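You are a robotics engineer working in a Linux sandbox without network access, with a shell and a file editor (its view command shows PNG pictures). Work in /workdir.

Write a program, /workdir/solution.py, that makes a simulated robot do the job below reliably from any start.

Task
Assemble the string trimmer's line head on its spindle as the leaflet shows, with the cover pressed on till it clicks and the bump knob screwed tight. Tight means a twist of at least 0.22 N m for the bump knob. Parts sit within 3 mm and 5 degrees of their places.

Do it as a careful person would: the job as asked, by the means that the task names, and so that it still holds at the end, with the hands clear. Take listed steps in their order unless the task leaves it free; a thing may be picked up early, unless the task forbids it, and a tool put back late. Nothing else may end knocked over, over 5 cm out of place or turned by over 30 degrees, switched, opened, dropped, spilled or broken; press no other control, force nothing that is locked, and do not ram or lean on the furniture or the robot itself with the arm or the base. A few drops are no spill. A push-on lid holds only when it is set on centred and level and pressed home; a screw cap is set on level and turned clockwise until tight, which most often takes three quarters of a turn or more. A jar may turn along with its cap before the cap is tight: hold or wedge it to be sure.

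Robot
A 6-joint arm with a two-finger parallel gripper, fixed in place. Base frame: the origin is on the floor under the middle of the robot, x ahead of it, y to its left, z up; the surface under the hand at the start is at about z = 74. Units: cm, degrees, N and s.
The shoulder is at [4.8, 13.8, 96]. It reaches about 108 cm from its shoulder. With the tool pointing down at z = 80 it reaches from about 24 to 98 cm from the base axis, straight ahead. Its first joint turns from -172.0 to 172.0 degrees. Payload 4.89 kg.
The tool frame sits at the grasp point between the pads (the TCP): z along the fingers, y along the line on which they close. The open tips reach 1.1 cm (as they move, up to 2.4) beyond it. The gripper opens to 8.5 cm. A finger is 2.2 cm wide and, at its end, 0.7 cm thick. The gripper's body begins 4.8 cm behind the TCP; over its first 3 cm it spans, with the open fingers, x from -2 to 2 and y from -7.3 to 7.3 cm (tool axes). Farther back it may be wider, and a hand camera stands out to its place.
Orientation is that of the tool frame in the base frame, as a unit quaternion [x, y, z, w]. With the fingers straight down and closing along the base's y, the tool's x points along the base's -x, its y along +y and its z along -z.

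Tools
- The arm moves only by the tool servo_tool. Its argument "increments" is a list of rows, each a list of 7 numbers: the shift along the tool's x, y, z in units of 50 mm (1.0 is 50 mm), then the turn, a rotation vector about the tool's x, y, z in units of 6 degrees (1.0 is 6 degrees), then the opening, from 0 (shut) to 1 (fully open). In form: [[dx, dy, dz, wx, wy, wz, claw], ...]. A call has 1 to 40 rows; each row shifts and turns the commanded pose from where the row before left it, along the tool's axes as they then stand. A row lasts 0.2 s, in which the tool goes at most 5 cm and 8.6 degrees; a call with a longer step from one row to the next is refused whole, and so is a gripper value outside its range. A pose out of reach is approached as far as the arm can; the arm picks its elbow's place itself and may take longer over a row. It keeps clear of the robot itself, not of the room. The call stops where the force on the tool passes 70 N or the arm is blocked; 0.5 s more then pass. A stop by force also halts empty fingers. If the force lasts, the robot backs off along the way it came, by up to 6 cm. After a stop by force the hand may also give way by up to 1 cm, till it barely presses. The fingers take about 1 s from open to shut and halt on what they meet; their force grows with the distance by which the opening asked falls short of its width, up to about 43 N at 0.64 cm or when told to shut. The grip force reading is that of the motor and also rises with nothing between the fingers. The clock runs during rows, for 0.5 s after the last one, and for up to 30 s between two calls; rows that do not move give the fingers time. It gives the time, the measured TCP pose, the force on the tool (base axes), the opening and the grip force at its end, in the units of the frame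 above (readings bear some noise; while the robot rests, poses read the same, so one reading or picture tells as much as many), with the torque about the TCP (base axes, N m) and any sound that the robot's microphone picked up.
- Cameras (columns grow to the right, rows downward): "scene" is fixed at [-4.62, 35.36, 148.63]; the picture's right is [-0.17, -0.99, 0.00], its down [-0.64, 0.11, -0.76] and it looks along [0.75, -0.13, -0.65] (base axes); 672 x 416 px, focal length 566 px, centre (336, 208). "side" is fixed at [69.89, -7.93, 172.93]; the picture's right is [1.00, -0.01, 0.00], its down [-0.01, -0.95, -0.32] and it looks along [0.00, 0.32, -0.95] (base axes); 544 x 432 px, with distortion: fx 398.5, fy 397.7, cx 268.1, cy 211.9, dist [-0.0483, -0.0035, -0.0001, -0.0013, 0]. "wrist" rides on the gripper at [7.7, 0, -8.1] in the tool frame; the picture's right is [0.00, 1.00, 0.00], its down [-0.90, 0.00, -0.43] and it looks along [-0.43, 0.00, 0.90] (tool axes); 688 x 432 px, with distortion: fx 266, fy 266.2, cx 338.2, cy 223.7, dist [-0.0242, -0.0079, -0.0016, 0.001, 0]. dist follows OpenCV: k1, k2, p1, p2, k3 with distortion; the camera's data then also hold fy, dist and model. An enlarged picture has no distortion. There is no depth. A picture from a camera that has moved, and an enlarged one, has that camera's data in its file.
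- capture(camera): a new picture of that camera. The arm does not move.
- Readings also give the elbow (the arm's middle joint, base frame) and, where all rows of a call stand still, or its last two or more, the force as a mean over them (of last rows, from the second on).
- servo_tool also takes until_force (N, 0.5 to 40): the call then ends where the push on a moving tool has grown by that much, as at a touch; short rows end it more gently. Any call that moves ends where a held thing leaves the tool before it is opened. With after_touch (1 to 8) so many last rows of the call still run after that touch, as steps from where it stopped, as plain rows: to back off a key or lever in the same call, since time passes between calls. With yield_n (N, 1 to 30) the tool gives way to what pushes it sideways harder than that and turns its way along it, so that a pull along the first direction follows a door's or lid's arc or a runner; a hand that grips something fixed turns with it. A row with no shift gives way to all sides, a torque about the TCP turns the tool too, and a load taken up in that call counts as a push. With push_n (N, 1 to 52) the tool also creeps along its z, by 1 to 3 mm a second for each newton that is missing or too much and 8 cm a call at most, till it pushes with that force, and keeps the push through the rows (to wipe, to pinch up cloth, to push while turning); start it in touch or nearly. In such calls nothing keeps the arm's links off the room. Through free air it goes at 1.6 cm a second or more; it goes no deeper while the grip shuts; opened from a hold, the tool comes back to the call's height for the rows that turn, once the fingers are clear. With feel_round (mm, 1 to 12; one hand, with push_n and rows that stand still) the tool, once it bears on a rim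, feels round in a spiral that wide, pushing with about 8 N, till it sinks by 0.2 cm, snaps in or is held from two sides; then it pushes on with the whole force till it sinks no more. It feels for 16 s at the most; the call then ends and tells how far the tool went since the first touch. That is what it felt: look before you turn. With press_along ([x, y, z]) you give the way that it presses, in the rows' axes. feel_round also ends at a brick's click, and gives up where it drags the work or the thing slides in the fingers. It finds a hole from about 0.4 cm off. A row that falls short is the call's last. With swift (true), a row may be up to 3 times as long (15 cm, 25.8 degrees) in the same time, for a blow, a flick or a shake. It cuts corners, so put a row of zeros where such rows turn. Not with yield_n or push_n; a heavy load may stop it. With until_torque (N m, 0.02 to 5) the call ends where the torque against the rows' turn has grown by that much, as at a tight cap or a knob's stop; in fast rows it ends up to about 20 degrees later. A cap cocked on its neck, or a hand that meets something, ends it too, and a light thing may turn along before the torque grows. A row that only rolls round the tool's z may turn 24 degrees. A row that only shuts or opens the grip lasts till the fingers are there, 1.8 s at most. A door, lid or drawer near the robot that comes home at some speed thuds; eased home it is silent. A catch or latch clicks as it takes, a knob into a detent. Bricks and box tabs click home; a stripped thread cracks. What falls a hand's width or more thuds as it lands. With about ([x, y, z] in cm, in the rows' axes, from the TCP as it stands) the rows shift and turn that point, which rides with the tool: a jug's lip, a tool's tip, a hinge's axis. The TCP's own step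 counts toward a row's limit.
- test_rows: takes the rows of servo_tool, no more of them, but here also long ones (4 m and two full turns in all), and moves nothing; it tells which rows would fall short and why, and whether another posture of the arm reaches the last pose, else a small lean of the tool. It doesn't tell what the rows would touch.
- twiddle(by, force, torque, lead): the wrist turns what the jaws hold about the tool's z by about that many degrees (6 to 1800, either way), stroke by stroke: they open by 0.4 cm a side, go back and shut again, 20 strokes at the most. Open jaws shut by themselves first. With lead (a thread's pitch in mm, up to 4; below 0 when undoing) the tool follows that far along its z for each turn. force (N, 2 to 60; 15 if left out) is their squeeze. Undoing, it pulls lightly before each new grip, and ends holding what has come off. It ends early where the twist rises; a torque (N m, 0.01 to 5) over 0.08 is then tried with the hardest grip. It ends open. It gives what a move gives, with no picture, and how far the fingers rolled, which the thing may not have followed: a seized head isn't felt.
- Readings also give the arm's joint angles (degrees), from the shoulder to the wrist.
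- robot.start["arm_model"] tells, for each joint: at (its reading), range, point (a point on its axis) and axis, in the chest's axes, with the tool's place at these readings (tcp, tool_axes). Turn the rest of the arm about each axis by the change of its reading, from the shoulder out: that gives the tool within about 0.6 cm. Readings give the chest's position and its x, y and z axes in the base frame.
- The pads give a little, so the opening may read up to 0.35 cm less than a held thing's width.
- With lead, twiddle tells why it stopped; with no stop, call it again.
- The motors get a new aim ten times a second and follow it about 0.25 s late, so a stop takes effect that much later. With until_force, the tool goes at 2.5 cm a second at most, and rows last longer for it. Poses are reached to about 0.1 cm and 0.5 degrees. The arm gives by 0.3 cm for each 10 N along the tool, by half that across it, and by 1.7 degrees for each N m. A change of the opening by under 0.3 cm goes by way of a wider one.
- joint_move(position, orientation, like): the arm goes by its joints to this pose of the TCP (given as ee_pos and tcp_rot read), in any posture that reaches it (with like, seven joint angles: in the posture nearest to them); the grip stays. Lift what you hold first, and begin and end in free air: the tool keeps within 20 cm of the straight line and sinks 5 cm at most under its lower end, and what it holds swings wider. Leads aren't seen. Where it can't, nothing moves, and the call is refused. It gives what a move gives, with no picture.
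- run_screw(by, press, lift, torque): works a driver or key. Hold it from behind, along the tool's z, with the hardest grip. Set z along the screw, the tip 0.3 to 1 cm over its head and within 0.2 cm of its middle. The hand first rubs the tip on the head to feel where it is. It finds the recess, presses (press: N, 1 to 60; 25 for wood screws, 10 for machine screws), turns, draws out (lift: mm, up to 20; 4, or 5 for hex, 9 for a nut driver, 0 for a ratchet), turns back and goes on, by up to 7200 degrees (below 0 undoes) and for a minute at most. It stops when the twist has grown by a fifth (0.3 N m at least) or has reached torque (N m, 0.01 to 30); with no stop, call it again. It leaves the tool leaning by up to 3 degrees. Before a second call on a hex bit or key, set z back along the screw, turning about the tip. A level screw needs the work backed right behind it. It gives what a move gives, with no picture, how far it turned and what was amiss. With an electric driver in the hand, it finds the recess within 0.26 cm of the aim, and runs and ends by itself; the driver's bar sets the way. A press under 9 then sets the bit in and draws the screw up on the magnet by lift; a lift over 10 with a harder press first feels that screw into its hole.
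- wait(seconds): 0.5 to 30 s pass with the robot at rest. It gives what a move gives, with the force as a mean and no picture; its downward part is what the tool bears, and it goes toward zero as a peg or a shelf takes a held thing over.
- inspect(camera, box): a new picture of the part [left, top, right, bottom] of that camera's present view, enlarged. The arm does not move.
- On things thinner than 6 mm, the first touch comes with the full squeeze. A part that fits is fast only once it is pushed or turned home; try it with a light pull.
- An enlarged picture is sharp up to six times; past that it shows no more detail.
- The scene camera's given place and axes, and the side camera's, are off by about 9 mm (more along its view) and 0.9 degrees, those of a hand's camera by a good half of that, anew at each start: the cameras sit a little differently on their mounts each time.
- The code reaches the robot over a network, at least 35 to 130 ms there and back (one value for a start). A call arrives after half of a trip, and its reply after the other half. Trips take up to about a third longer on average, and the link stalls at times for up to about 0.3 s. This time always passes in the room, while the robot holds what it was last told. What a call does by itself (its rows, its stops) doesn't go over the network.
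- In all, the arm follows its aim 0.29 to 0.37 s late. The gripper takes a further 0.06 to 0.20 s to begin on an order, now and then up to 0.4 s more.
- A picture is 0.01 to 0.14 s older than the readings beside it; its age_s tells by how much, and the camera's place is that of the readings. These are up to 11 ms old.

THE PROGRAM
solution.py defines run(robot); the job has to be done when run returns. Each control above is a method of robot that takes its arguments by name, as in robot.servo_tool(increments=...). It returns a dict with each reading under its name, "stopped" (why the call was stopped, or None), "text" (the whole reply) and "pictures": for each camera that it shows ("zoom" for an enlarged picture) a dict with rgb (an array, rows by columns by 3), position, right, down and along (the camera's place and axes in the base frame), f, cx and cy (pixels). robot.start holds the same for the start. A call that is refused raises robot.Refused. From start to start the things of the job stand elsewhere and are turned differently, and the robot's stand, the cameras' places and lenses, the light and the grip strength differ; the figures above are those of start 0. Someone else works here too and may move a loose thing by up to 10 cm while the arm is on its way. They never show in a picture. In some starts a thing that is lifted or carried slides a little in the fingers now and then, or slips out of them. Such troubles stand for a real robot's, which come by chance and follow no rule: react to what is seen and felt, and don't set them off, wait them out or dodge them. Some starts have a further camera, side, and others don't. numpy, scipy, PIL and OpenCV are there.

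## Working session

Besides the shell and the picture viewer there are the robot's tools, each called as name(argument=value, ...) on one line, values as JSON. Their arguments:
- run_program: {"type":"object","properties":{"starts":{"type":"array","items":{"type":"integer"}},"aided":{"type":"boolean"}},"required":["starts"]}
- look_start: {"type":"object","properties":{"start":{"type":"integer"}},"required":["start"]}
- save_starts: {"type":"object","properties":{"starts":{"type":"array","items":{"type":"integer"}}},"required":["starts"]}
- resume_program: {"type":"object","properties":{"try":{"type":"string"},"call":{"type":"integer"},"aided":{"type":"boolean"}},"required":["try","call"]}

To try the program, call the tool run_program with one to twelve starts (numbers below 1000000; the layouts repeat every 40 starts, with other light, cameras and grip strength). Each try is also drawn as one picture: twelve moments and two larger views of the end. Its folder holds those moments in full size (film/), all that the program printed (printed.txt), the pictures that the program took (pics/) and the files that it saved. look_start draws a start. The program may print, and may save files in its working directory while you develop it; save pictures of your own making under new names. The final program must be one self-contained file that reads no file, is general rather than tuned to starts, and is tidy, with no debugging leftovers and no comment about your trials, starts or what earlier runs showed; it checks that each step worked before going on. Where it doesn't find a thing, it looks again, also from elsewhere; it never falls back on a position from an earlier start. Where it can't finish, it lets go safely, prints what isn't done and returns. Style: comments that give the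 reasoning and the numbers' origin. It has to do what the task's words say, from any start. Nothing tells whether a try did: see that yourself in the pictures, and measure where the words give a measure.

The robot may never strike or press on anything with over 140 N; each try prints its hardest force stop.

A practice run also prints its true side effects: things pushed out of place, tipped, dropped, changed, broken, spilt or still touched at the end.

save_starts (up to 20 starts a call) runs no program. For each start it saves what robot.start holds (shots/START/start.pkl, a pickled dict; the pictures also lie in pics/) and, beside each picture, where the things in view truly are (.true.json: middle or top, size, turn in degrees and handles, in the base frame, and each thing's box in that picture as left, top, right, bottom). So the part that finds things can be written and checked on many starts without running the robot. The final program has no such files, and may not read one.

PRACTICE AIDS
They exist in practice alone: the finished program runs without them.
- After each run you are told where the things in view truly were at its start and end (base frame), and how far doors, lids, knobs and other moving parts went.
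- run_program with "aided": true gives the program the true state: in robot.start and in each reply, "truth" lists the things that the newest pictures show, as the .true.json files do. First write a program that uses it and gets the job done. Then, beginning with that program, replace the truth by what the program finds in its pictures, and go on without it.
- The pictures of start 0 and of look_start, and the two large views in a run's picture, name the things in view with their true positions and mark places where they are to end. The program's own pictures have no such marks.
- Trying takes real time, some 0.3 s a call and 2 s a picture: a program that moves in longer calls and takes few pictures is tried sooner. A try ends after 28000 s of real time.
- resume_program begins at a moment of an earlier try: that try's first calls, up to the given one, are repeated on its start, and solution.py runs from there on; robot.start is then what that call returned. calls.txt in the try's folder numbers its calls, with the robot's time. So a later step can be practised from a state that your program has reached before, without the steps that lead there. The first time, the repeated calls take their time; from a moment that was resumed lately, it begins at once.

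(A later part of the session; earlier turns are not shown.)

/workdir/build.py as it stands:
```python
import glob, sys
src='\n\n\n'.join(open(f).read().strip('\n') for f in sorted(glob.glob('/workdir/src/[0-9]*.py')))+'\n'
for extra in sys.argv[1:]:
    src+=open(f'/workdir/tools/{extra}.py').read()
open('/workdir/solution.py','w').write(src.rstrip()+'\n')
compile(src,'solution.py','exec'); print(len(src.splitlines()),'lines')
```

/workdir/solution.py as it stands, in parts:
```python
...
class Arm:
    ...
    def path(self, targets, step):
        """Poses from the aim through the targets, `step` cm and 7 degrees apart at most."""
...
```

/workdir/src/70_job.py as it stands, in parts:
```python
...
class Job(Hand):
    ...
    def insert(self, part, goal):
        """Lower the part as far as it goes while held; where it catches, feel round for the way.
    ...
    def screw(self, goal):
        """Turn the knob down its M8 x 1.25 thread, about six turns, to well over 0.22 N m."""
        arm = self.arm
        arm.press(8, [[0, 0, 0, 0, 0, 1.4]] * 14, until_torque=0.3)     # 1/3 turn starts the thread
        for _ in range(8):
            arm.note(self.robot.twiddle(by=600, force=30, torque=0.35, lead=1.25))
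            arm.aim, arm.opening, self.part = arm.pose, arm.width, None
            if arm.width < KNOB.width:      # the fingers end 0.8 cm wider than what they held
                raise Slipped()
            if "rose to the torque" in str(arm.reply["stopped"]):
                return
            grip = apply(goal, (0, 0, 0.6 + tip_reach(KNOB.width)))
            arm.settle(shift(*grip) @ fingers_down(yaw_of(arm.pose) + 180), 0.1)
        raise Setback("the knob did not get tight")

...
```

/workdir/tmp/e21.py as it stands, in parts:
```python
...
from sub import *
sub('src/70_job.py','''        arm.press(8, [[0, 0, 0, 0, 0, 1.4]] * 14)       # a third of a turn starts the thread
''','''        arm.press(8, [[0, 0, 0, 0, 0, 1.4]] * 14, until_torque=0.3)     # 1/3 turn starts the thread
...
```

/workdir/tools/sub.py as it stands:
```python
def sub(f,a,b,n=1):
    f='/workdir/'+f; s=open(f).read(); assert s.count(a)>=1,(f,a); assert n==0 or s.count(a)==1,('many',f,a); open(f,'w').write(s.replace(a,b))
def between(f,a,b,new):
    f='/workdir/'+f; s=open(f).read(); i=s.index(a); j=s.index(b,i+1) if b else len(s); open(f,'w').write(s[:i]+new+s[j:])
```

run_program(starts=[135,136,137,138,139])

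```text
start 135: the program ran to its end; ended at 658 s after 271 calls; force stops 0; side effects: none; picture: runs/044_start135/film.png
truly, at the start (base frame, cm): line head housing middle [12.1, 68.9, 76.1], turned 1.0 degrees; line eyelet middle [24.3, 61.5, 75.0], turned -14.0 degrees; line eyelet middle [5.7, 83.8, 75.0], turned -40.0 degrees; feed spring middle [31.1, 55.7, 74.7], turned -20.0 degrees; wound line spool middle [73.2, 53.9, 76.0], turned 23.0 degrees; spool cover middle [60.8, 71.1, 75.0], turned 37.0 degrees; bump knob middle [44.1, 75.8, 75.1], turned 162.0 degrees; throttle cable guide middle [-11.4, 57.1, 74.9], turned 5.0 degrees; stop switch middle [-19.3, 58.4, 74.9], turned -30.0 degrees; vibration damper middle [-12.5, 65.5, 74.9], turned 0.0 degrees; vibration damper middle [-19.5, 65.5, 74.9], turned 0.0 degrees; handle thumb screw middle [-11.8, 75.0, 76.3], turned 0.0 degrees; handle thumb screw middle [-18.2, 75.0, 76.3], turned 0.0 degrees; screw block middle [-15.0, 75.0, 75.3], turned 0.0 degrees; lower handle shell middle [-40.1, 66.9, 76.3], turned 0.0 degrees
truly, at the end (base frame, cm): line head housing middle [34.0, 63.0, 81.1], turned 1.0 degrees; line eyelet middle [29.0, 63.0, 81.2], turned 180.0 degrees; line eyelet middle [39.0, 63.1, 81.2], turned 2.0 degrees; feed spring middle [34.1, 63.1, 80.1], turned -19.0 degrees; wound line spool middle [34.0, 63.0, 81.8], turned 24.0 degrees; spool cover middle [34.0, 63.0, 82.6], turned 42.0 degrees; bump knob middle [34.0, 63.0, 84.9], turned -139.0 degrees; leaflet middle [39.2, 95.0, 87.3], turned 9.0 degrees
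truly, parts that move: left bar clamp release button slides from 0 (shut) to 5 (open) mm: -0 at the start, -0 to -0 on the way, -0 at the end; left bar clamp sliding jaw slides from 200 (shut) to -100 (open) mm: -0 at the start, -0 to -0 on the way, -0 at the end
[188] Trying again: the part slipped out of the fingers
[227] Trying again: the part slipped out of the fingers
[245] examine knob [ 8.9 -6.9  1.2] t0 -> [ 8.7 -6.8  1.9] t3 [0.88, 0.9, 0.12, 0.96, 0.78, 0.86]
[270] The line head is assembled, with the cover latched and the knob tight.
[271] cpu 55.5 calls 272 time 658.5

start 136: the program ran to its end; ended at 605 s after 253 calls; force stops 0; side effects: none; picture: runs/044_start136/film.png
truly, at the start (base frame, cm): line head housing middle [58.3, 36.7, 76.1], turned -95.0 degrees; line eyelet middle [43.7, 37.0, 75.0], turned 163.0 degrees; line eyelet middle [48.1, 55.7, 75.0], turned 167.0 degrees; feed spring middle [86.6, 25.6, 74.7], turned -91.0 degrees; wound line spool middle [91.6, 5.4, 76.0], turned 173.0 degrees; spool cover middle [100.8, 19.3, 75.0], turned 142.0 degrees; bump knob middle [69.5, 21.8, 75.1], turned 143.0 degrees
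truly, at the end (base frame, cm): line head housing middle [72.1, 31.1, 81.1], turned -45.0 degrees; line eyelet middle [75.7, 27.6, 81.2], turned 135.0 degrees; line eyelet middle [68.6, 34.7, 81.2], turned 135.0 degrees; feed spring middle [72.1, 31.1, 80.1], turned -90.0 degrees; wound line spool middle [72.2, 31.1, 81.8], turned 173.0 degrees; spool cover middle [72.1, 31.1, 82.6], turned 142.0 degrees; bump knob middle [72.1, 31.1, 84.9], turned 91.0 degrees
[79] Trying again: the part slipped out of the fingers
[252] The line head is assembled, with the cover latched and the knob tight.
[253] cpu 53.7 calls 254 time 605.4

start 137: the program ran to its end; ended at 537 s after 208 calls; force stops 0; side effects: none; picture: runs/044_start137/film.png
truly, at the start (base frame, cm): line head housing middle [62.7, 46.4, 76.1], turned 45.0 degrees; line eyelet middle [53.4, 52.5, 75.0], turned 121.0 degrees; line eyelet middle [31.9, 52.0, 75.0], turned 144.0 degrees; feed spring middle [69.8, 54.8, 74.7], turned 73.0 degrees; wound line spool middle [80.2, 17.4, 76.0], turned -126.0 degrees; spool cover middle [87.9, 30.7, 75.0], turned 176.0 degrees; bump knob middle [92.8, -1.6, 75.1], turned -28.0 degrees
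truly, at the end (base frame, cm): line head housing middle [68.6, 34.7, 81.1], turned 136.0 degrees; line eyelet middle [65.0, 38.2, 81.2], turned 136.0 degrees; line eyelet middle [72.2, 31.2, 81.2], turned 136.0 degrees; feed spring middle [68.7, 34.7, 80.1], turned 73.0 degrees; wound line spool middle [68.6, 34.7, 81.8], turned -126.0 degrees; spool cover middle [68.6, 34.7, 82.6], turned 177.0 degrees; bump knob middle [68.6, 34.6, 84.9], turned -61.0 degrees; leaflet middle [89.9, 58.9, 87.3], turned -50.0 degrees
truly, parts that move: left bar clamp release button slides from 0 (shut) to 5 (open) mm: -0 at the start, -0 to -0 on the way, -0 at the end; left bar clamp sliding jaw slides from 200 (shut) to -100 (open) mm: -0 at the start, -0 to -0 on the way, -0 at the end
[207] The line head is assembled, with the cover latched and the knob tight.
[208] cpu 33.2 calls 209 time 536.7

start 138: the program ran to its end; ended at 730 s after 334 calls; force stops 0; side effects: none; picture: runs/044_start138/film.png
truly, at the start (base frame, cm): line head housing middle [9.5, 71.4, 76.1], turned 76.0 degrees; line eyelet middle [-0.1, 71.4, 75.0], turned 58.0 degrees; line eyelet middle [34.7, 53.7, 75.0], turned -6.0 degrees; feed spring middle [39.7, 58.8, 74.7], turned 56.0 degrees; wound line spool middle [69.2, 66.1, 76.0], turned 99.0 degrees; spool cover middle [47.1, 75.8, 75.0], turned -8.0 degrees; bump knob middle [60.8, 76.1, 75.1], turned -10.0 degrees
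truly, at the end (base frame, cm): line head housing middle [29.0, 68.0, 81.1], turned 1.0 degrees; line eyelet middle [24.1, 68.0, 81.2], turned 1.0 degrees; line eyelet middle [34.0, 68.1, 81.2], turned 0.0 degrees; feed spring middle [29.1, 67.9, 80.1], turned 49.0 degrees; wound line spool middle [29.0, 68.0, 81.8], turned 105.0 degrees; spool cover middle [29.0, 68.0, 82.6], turned -9.0 degrees; bump knob middle [29.0, 68.0, 84.9], turned -42.0 degrees
truly, parts that move: left bar clamp release button slides from 0 (shut) to 5 (open) mm: -0 at the start, -0 to -0 on the way, -0 at the end; left bar clamp sliding jaw slides from 200 (shut) to -100 (open) mm: -0 at the start, -0 to -0 on the way, -0 at the end
[160] Trying again: the part slipped out of the fingers
[188] Trying again: the part slipped out of the fingers
[232] Trying again: the part slipped out of the fingers
[333] The line head is assembled, with the cover latched and the knob tight.
[334] cpu 69.2 calls 335 time 730.4

start 139: the program ran to its end; ended at 571 s after 238 calls; force stops 0; side effects: none; picture: runs/044_start139/film.png
truly, at the start (base frame, cm): line head housing middle [0.7, 77.0, 76.1], turned -16.0 degrees; line eyelet middle [-2.8, 65.7, 75.0], turned -94.0 degrees; line eyelet middle [2.6, 59.4, 75.0], turned 140.0 degrees; feed spring middle [32.9, 64.4, 74.7], turned -140.0 degrees; wound line spool middle [45.3, 60.7, 76.0], turned -15.0 degrees; spool cover middle [50.3, 85.7, 75.0], turned -134.0 degrees; bump knob middle [28.5, 57.5, 75.1], turned -139.0 degrees; throttle cable guide middle [-21.4, 62.1, 74.9], turned 5.0 degrees; vibration damper middle [-22.5, 70.5, 74.9], turned 0.0 degrees; handle thumb screw middle [-21.8, 80.0,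 76.3], turned 0.0 degrees; stop switch middle [-29.2, 63.4, 74.9], turned -30.0 degrees; vibration damper middle [-29.5, 70.5, 74.9], turned 0.0 degrees; screw block middle [-25.0, 80.0, 75.3], turned 0.0 degrees; handle thumb screw middle [-28.2, 80.0, 76.3], turned 0.0 degrees
truly, at the end (base frame, cm): line head housing middle [24.0, 68.0, 81.1], turned 0.0 degrees; line eyelet middle [19.1, 68.0, 81.2], turned -180.0 degrees; line eyelet middle [29.0, 68.0, 81.2], turned -179.0 degrees; feed spring middle [24.1, 68.0, 80.1], turned 131.0 degrees; wound line spool middle [24.1, 68.0, 81.8], turned -15.0 degrees; spool cover middle [24.0, 68.0, 82.6], turned -134.0 degrees; bump knob middle [24.0, 68.0, 84.9], turned -171.0 degrees; leaflet middle [10.8, 99.2, 87.3], turned 1.0 degrees
[191] Trying again: the part slipped out of the fingers
[205] Trying again: the part slipped out of the fingers
[237] The line head is assembled, with the cover latched and the knob tight.
[238] cpu 41.8 calls 239 time 570.6
```

```bash
cd /workdir && python - <<'EOF'
import sys; sys.path.insert(0,'/workdir/tools')
from sub import *
sub('src/70_job.py',"# the fingers end 0.8 cm wider than what they held","# the fingers end wider than what they held")
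EOF
python build.py; awk 'length>100{print FILENAME": "FNR}' solution.py; cp solution.py tmp/final_a.py
```

```text
1499 lines
```

run_program(starts=[20,21,22,23,24,25,26,27,28,29])

```text
start 20: the program ran to its end; ended at 544 s after 222 calls; force stops 0; side effects: none; picture: runs/045_start20/film.png
truly, at the start (base frame, cm): line head housing middle [16.2, 54.5, 76.1], turned 179.0 degrees; line eyelet middle [4.3, 53.8, 75.0], turned 89.0 degrees; line eyelet middle [24.0, 72.6, 75.0], turned -23.0 degrees; feed spring middle [43.8, 50.1, 74.7], turned -62.0 degrees; wound line spool middle [73.6, 52.8, 76.0], turned 11.0 degrees; spool cover middle [66.9, 68.4, 75.0], turned -107.0 degrees; bump knob middle [31.0, 46.3, 75.1], turned -119.0 degrees; throttle cable guide middle [-6.4, 52.1, 74.9], turned 5.0 degrees; stop switch middle [-14.3, 53.4, 74.9], turned -30.0 degrees; vibration damper middle [-7.5, 60.5, 74.9], turned 0.0 degrees; vibration damper middle [-14.5, 60.5, 74.9], turned 0.0 degrees; handle thumb screw middle [-6.8, 70.0, 76.3], turned 0.0 degrees; handle thumb screw middle [-13.2, 70.0, 76.3], turned 0.0 degrees; screw block middle [-10.0, 70.0, 75.3], turned 0.0 degrees
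truly, at the end (base frame, cm): line head housing middle [39.0, 58.0, 81.1], turned -179.0 degrees; line eyelet middle [44.0, 58.1, 81.2], turned 1.0 degrees; line eyelet middle [34.0, 57.9, 81.2], turned 2.0 degrees; feed spring middle [39.0, 58.1, 80.1], turned -76.0 degrees; wound line spool middle [39.0, 58.0, 81.8], turned 12.0 degrees; spool cover middle [39.0, 58.0, 82.6], turned -106.0 degrees; bump knob middle [39.0, 58.0, 84.9], turned -145.0 degrees; leaflet middle [35.3, 90.2, 87.3], turned 10.0 degrees
The line head is assembled, with the cover latched and the knob tight.

start 21: the program ran to its end; ended at 532 s after 230 calls; force stops 0; side effects: none; picture: runs/045_start21/film.png
truly, at the start (base frame, cm): line head housing middle [17.1, 78.4, 76.1], turned -175.0 degrees; line eyelet middle [11.9, 62.3, 75.0], turned -151.0 degrees; line eyelet middle [31.4, 53.8, 75.0], turned 73.0 degrees; feed spring middle [42.8, 67.8, 74.7], turned -60.0 degrees; wound line spool middle [64.4, 59.9, 76.0], turned 149.0 degrees; spool cover middle [59.4, 77.9, 75.0], turned 158.0 degrees; bump knob middle [44.0, 59.9, 75.1], turned 112.0 degrees; throttle cable guide middle [-11.4, 62.1, 74.9], turned 5.0 degrees; vibration damper middle [-12.5, 70.5, 74.9], turned 0.0 degrees; handle thumb screw middle [-11.8, 80.0, 76.3], turned 0.0 degrees; stop switch middle [-19.2, 63.4, 74.9], turned -30.0 degrees; vibration damper middle [-19.5, 70.5, 74.9], turned 0.0 degrees; handle thumb screw middle [-18.2, 80.0, 76.3], turned 0.0 degrees; screw block middle [-15.0, 80.0, 75.3], turned 0.0 degrees
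truly, at the end (base frame, cm): line head housing middle [34.0, 68.0, 81.1], turned -179.0 degrees; line eyelet middle [29.1, 68.0, 81.2], turned -179.0 degrees; line eyelet middle [39.0, 68.0, 81.2], turned 1.0 degrees; feed spring middle [34.1, 68.0, 80.1], turned -149.0 degrees; wound line spool middle [34.0, 68.0, 81.8], turned 150.0 degrees; spool cover middle [34.0, 68.0, 82.6], turned 160.0 degrees; bump knob middle [34.0, 68.0, 84.9], turned 65.0 degrees; leaflet middle [36.4, 100.4, 87.3], turned 4.0 degrees
The line head is assembled, with the cover latched and the knob tight.

start 22: the program ran to its end; ended at 1286 s after 839 calls; force stops 0; side effects: none; picture: runs/045_start22/film.png
truly, at the start (base frame, cm): line head housing middle [41.3, 51.6, 76.1], turned 44.0 degrees; line eyelet middle [25.0, 49.5, 75.0], turned -120.0 degrees; line eyelet middle [54.9, 41.4, 75.0], turned -37.0 degrees; feed spring middle [44.8, 39.2, 74.7], turned -31.0 degrees; wound line spool middle [77.5, 0.8, 76.0], turned 162.0 degrees; spool cover middle [96.8, 18.5, 75.0], turned -123.0 degrees; bump knob middle [85.6, -13.2, 75.1], turned -166.0 degrees
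truly, at the end (base frame, cm): line head housing middle [65.1, 24.0, 81.1], turned -46.0 degrees; line eyelet middle [57.0, 26.9, 74.8], turned -45.0 degrees; line eyelet middle [61.6, 27.6, 81.2], turned -46.0 degrees; feed spring middle [44.8, 39.2, 74.7], turned -31.0 degrees; wound line spool middle [77.5, 0.8, 76.0], turned 162.0 degrees; spool cover middle [96.8, 18.5, 75.0], turned -123.0 degrees; bump knob middle [85.6, -13.2, 75.1], turned -166.0 degrees; leaflet middle [80.5, 53.3, 87.3], turned -63.0 degrees
truly, parts that move: left bar clamp sliding jaw slides from 200 (shut) to -100 (open) mm: -0 at the start, -0 to -0 on the way, -0 at the end
Trying again: the part slipped out of the fingers
Trying again: the hand cannot get at the eyelet
Trying again: the hand cannot get at the eyelet
Trying again: the hand cannot get at the eyelet
Trying again: the hand cannot get at the eyelet
Gave up: the hand cannot get at the eyelet. Not done: eyelet, spring, spool, cover, knob.

start 23: the program ran to its end; ended at 524 s after 225 calls; force stops 0; side effects: none; picture: runs/045_start23/film.png
truly, at the start (base frame, cm): line head housing middle [61.0, 61.9, 76.1], turned -160.0 degrees; line eyelet middle [49.8, 40.8, 75.0], turned -84.0 degrees; line eyelet middle [26.5, 42.6, 75.0], turned -76.0 degrees; feed spring middle [45.7, 45.4, 74.7], turned -166.0 degrees; wound line spool middle [75.7, 11.5, 76.0], turned -134.0 degrees; spool cover middle [59.6, 15.5, 75.0], turned -74.0 degrees; bump knob middle [41.4, 31.0, 75.1], turned 168.0 degrees
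truly, at the end (base frame, cm): line head housing middle [57.9, 31.1, 81.1], turned 135.0 degrees; line eyelet middle [54.4, 34.6, 81.2], turned -45.0 degrees; line eyelet middle [61.5, 27.5, 81.2], turned -44.0 degrees; feed spring middle [58.0, 31.1, 80.1], turned -165.0 degrees; wound line spool middle [57.9, 31.1, 81.8], turned -134.0 degrees; spool cover middle [57.9, 31.1, 82.6], turned -74.0 degrees; bump knob middle [58.0, 31.1, 84.9], turned 151.0 degrees
The line head is assembled, with the cover latched and the knob tight.

start 24: the program ran to its end; ended at 521 s after 212 calls; force stops 0; side effects: none; picture: runs/045_start24/film.png
truly, at the start (base frame, cm): line head housing middle [4.9, 75.1, 76.1], turned 94.0 degrees; line eyelet middle [-12.4, 55.9, 75.0], turned -149.0 degrees; line eyelet middle [14.9, 78.6, 75.0], turned 116.0 degrees; feed spring middle [-6.9, 54.7, 74.7], turned -174.0 degrees; wound line spool middle [24.1, 52.9, 76.0], turned -125.0 degrees; spool cover middle [53.6, 66.6, 75.0], turned -133.0 degrees; bump knob middle [12.9, 58.1, 75.1], turned -49.0 degrees
truly, at the end (base frame, cm): line head housing middle [24.1, 63.0, 81.1], turned -180.0 degrees; line eyelet middle [29.0, 63.0, 81.2], turned 180.0 degrees; line eyelet middle [19.1, 63.0, 81.2], turned 180.0 degrees; feed spring middle [24.1, 63.1, 80.1], turned -174.0 degrees; wound line spool middle [24.1, 63.0, 81.8], turned -125.0 degrees; spool cover middle [24.1, 63.0, 82.6], turned -134.0 degrees; bump knob middle [24.0, 63.0, 84.9], turned -39.0 degrees; leaflet middle [25.0, 95.8, 87.3], turned -3.0 degrees
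The line head is assembled, with the cover latched and the knob tight.

start 25: the program ran to its end; ended at 535 s after 207 calls; force stops 0; side effects: none; picture: runs/045_start25/film.png
truly, at the start (base frame, cm): line head housing middle [49.1, 42.9, 76.1], turned -63.0 degrees; line eyelet middle [45.8, 27.1, 75.0], turned -4.0 degrees; line eyelet middle [25.4, 44.5, 75.0], turned 125.0 degrees; feed spring middle [26.7, 38.8, 74.7], turned -78.0 degrees; wound line spool middle [75.1, -9.0, 76.0], turned -168.0 degrees; spool cover middle [66.0, 8.0, 75.0], turned 54.0 degrees; bump knob middle [77.4, 12.9, 75.1], turned -70.0 degrees
truly, at the end (base frame, cm): line head housing middle [57.9, 24.0, 81.1], turned -45.0 degrees; line eyelet middle [61.5, 20.5, 81.2], turned 135.0 degrees; feed spring middle [57.9, 24.0, 80.1], turned -78.0 degrees; wound line spool middle [57.9, 24.1, 81.8], turned -168.0 degrees; spool cover middle [57.9, 24.0, 82.6], turned 54.0 degrees; bump knob middle [58.0, 24.0, 84.9], turned -103.0 degrees; leaflet middle [78.0, 49.8, 87.3], turned -58.0 degrees
truly, parts that move: left bar clamp release button slides from 0 (shut) to 5 (open) mm: -0 at the start, -0 to -0 on the way, -0 at the end; left bar clamp sliding jaw slides from 200 (shut) to -100 (open) mm: -0 at the start, -0 to -0 on the way, -0 at the end
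The line head is assembled, with the cover latched and the knob tight.

start 26: the program ran to its end; ended at 569 s after 227 calls; force stops 0; side effects: none; picture: runs/045_start26/film.png
truly, at the start (base frame, cm): line head housing middle [5.0, 66.2, 76.1], turned -15.0 degrees; line eyelet middle [17.6, 49.6, 75.0], turned -152.0 degrees; line eyelet middle [26.4, 62.9, 75.0], turned -4.0 degrees; feed spring middle [22.8, 75.9, 74.7], turned 110.0 degrees; wound line spool middle [72.4, 60.0, 76.0], turned -163.0 degrees; spool cover middle [48.1, 67.6, 75.0], turned 60.0 degrees; bump knob middle [46.0, 54.5, 75.1], turned 122.0 degrees
truly, at the end (base frame, cm): line head housing middle [34.0, 57.9, 81.1], turned 1.0 degrees; line eyelet middle [29.0, 57.9, 81.2], turned -179.0 degrees; line eyelet middle [39.0, 58.0, 81.2], turned 1.0 degrees; feed spring middle [34.0, 58.0, 80.1], turned 109.0 degrees; wound line spool middle [34.0, 57.9, 81.8], turned -163.0 degrees; spool cover middle [34.0, 57.9, 82.6], turned 60.0 degrees; bump knob middle [34.0, 58.0, 84.9], turned 50.0 degrees
The line head is assembled, with the cover latched and the knob tight.

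start 27: the program ran to its end; ended at 524 s after 208 calls; force stops 0; side effects: none; picture: runs/045_start27/film.png
truly, at the start (base frame, cm): line head housing middle [45.4, 31.2, 76.1], turned -118.0 degrees; line eyelet middle [25.7, 39.5, 75.0], turned -29.0 degrees; line eyelet middle [37.2, 44.6, 75.0], turned -128.0 degrees; feed spring middle [65.2, 16.7, 74.7], turned -100.0 degrees; wound line spool middle [77.9, 0.1, 76.0], turned 53.0 degrees; spool cover middle [82.8, 18.4, 75.0], turned -22.0 degrees; bump knob middle [56.7, 13.1, 75.1], turned -176.0 degrees; throttle cable guide middle [25.2, 55.5, 74.9], turned -40.0 degrees; vibration damper middle [30.4, 62.2, 74.9], turned -45.0 degrees; handle thumb screw middle [37.6, 68.5, 76.3], turned -45.0 degrees; screw block middle [35.3, 70.7, 75.3], turned -45.0 degrees; handle thumb screw middle [33.1, 73.0, 76.3], turned -45.0 degrees; stop switch middle [20.6, 62.0, 74.9], turned -75.0 degrees; vibration damper middle [25.4, 67.2, 74.9], turned -45.0 degrees
truly, at the end (base frame, cm): line head housing middle [61.5, 27.6, 81.1], turned -45.0 degrees; line eyelet middle [65.0, 24.1, 81.2], turned -45.0 degrees; line eyelet middle [58.0, 31.1, 81.2], turned -46.0 degrees; feed spring middle [61.6, 27.6, 80.1], turned -160.0 degrees; wound line spool middle [61.5, 27.6, 81.8], turned 53.0 degrees; spool cover middle [61.5, 27.6, 82.6], turned -22.0 degrees; bump knob middle [61.5, 27.6, 84.9], turned 160.0 degrees; leaflet middle [89.5, 43.0, 87.3], turned -48.0 degrees
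The line head is assembled, with the cover latched and the knob tight.

start 28: the program ran to its end; ended at 558 s after 220 calls; force stops 0; side effects: none; picture: runs/045_start28/film.png
truly, at the start (base frame, cm): line head housing middle [11.9, 69.8, 76.1], turned -144.0 degrees; line eyelet middle [1.6, 72.3, 75.0], turned -78.0 degrees; line eyelet middle [11.6, 51.4, 75.0], turned -43.0 degrees; feed spring middle [-4.3, 81.4, 74.7], turned -129.0 degrees; wound line spool middle [68.0, 60.8, 76.0], turned 1.0 degrees; spool cover middle [55.0, 68.1, 75.0], turned 102.0 degrees; bump knob middle [32.8, 59.5, 75.1], turned 163.0 degrees
truly, at the end (base frame, cm): line head housing middle [34.0, 68.0, 81.1], turned -179.0 degrees; line eyelet middle [29.1, 67.9, 81.2], turned 1.0 degrees; line eyelet middle [39.0, 68.2, 81.2], turned 2.0 degrees; feed spring middle [33.9, 68.1, 80.1], turned -129.0 degrees; wound line spool middle [34.0, 68.1, 81.8], turned 2.0 degrees; spool cover middle [34.0, 68.0, 82.6], turned 103.0 degrees; bump knob middle [34.0, 68.0, 84.9], turned 133.0 degrees; leaflet middle [36.8, 97.4, 87.3], turned 4.0 degrees
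truly, parts that move: left bar clamp release button slides from 0 (shut) to 5 (open) mm: -0 at the start, -0 to -0 on the way, -0 at the end
The line head is assembled, with the cover latched and the knob tight.

start 29: the program ran to its end; ended at 563 s after 236 calls; force stops 0; side effects: none; picture: runs/045_start29/film.png
truly, at the start (base frame, cm): line head housing middle [41.1, 45.2, 76.1], turned -165.0 degrees; line eyelet middle [60.0, 34.1, 75.0], turned -134.0 degrees; line eyelet middle [54.8, 16.7, 75.0], turned 163.0 degrees; feed spring middle [37.2, 30.9, 74.7], turned -132.0 degrees; wound line spool middle [70.9, -5.2, 76.0], turned 94.0 degrees; spool cover middle [80.5, 9.8, 75.0], turned 147.0 degrees; bump knob middle [54.6, 8.5, 75.1], turned 145.0 degrees; handle thumb screw middle [37.6, 61.4, 76.3], turned -45.0 degrees; vibration damper middle [30.4, 55.2, 74.9], turned -45.0 degrees; handle thumb screw middle [33.1, 65.9, 76.3], turned -45.0 degrees; screw block middle [35.3, 63.6, 75.3], turned -45.0 degrees; throttle cable guide middle [25.2, 48.4, 74.9], turned -40.0 degrees; vibration damper middle [25.4, 60.1, 74.9], turned -45.0 degrees; stop switch middle [20.6, 54.9, 74.9], turned -75.0 degrees
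truly, at the end (base frame, cm): line head housing middle [61.5, 20.5, 81.1], turned 134.0 degrees; line eyelet middle [65.0, 16.9, 81.2], turned -46.0 degrees; line eyelet middle [58.1, 24.1, 81.2], turned 134.0 degrees; feed spring middle [61.5, 20.5, 80.1], turned -133.0 degrees; wound line spool middle [61.5, 20.5, 81.8], turned 93.0 degrees; spool cover middle [61.5, 20.5, 82.6], turned 151.0 degrees; bump knob middle [61.5, 20.5, 84.9], turned 98.0 degrees; leaflet middle [84.1, 37.0, 87.3], turned -49.0 degrees
Trying again: the part slipped out of the fingers
The line head is assembled, with the cover latched and the knob tight.
```

```bash
cd /workdir; ls; ls runs | tail -15; ls runs/045_start22 runs/045_start22/film; cat runs/045_start22/printed.txt; wc -l src/*.py; cmp solution.py tmp/final_a.py
```

```text
build.py
pics
runs
shots
solution.py
src
src_v1
start0
tmp
tools
044_start135
044_start136
044_start137
044_start138
044_start139
045_start20
045_start21
045_start22
045_start23
045_start24
045_start25
045_start26
045_start27
045_start28
045_start29
runs/045_start22:
calls.txt
film
film.png
pics
printed.txt
solution.py

runs/045_start22/film:
00_0s.png
01_43s.png
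02_85s.png
03_138s.png
04_200s.png
05_277s.png
06_449s.png
07_633s.png
08_823s.png
09_965s.png
10_1139s.png
11_1286s.png
Trying again: the part slipped out of the fingers
Trying again: the hand cannot get at the eyelet
Trying again: the hand cannot get at the eyelet
Trying again: the hand cannot get at the eyelet
Trying again: the hand cannot get at the eyelet
Gave up: the hand cannot get at the eyelet. Not done: eyelet, spring, spool, cover, knob.
  125 src/10_head.py
  153 src/20_shapes.py
  138 src/25_parts.py
  183 src/30_view.py
  132 src/35_find.py
  132 src/40_arm.py
   69 src/45_eyes.py
  215 src/50_bench.py
  166 src/60_hand.py
  183 src/70_job.py
 1496 total
```

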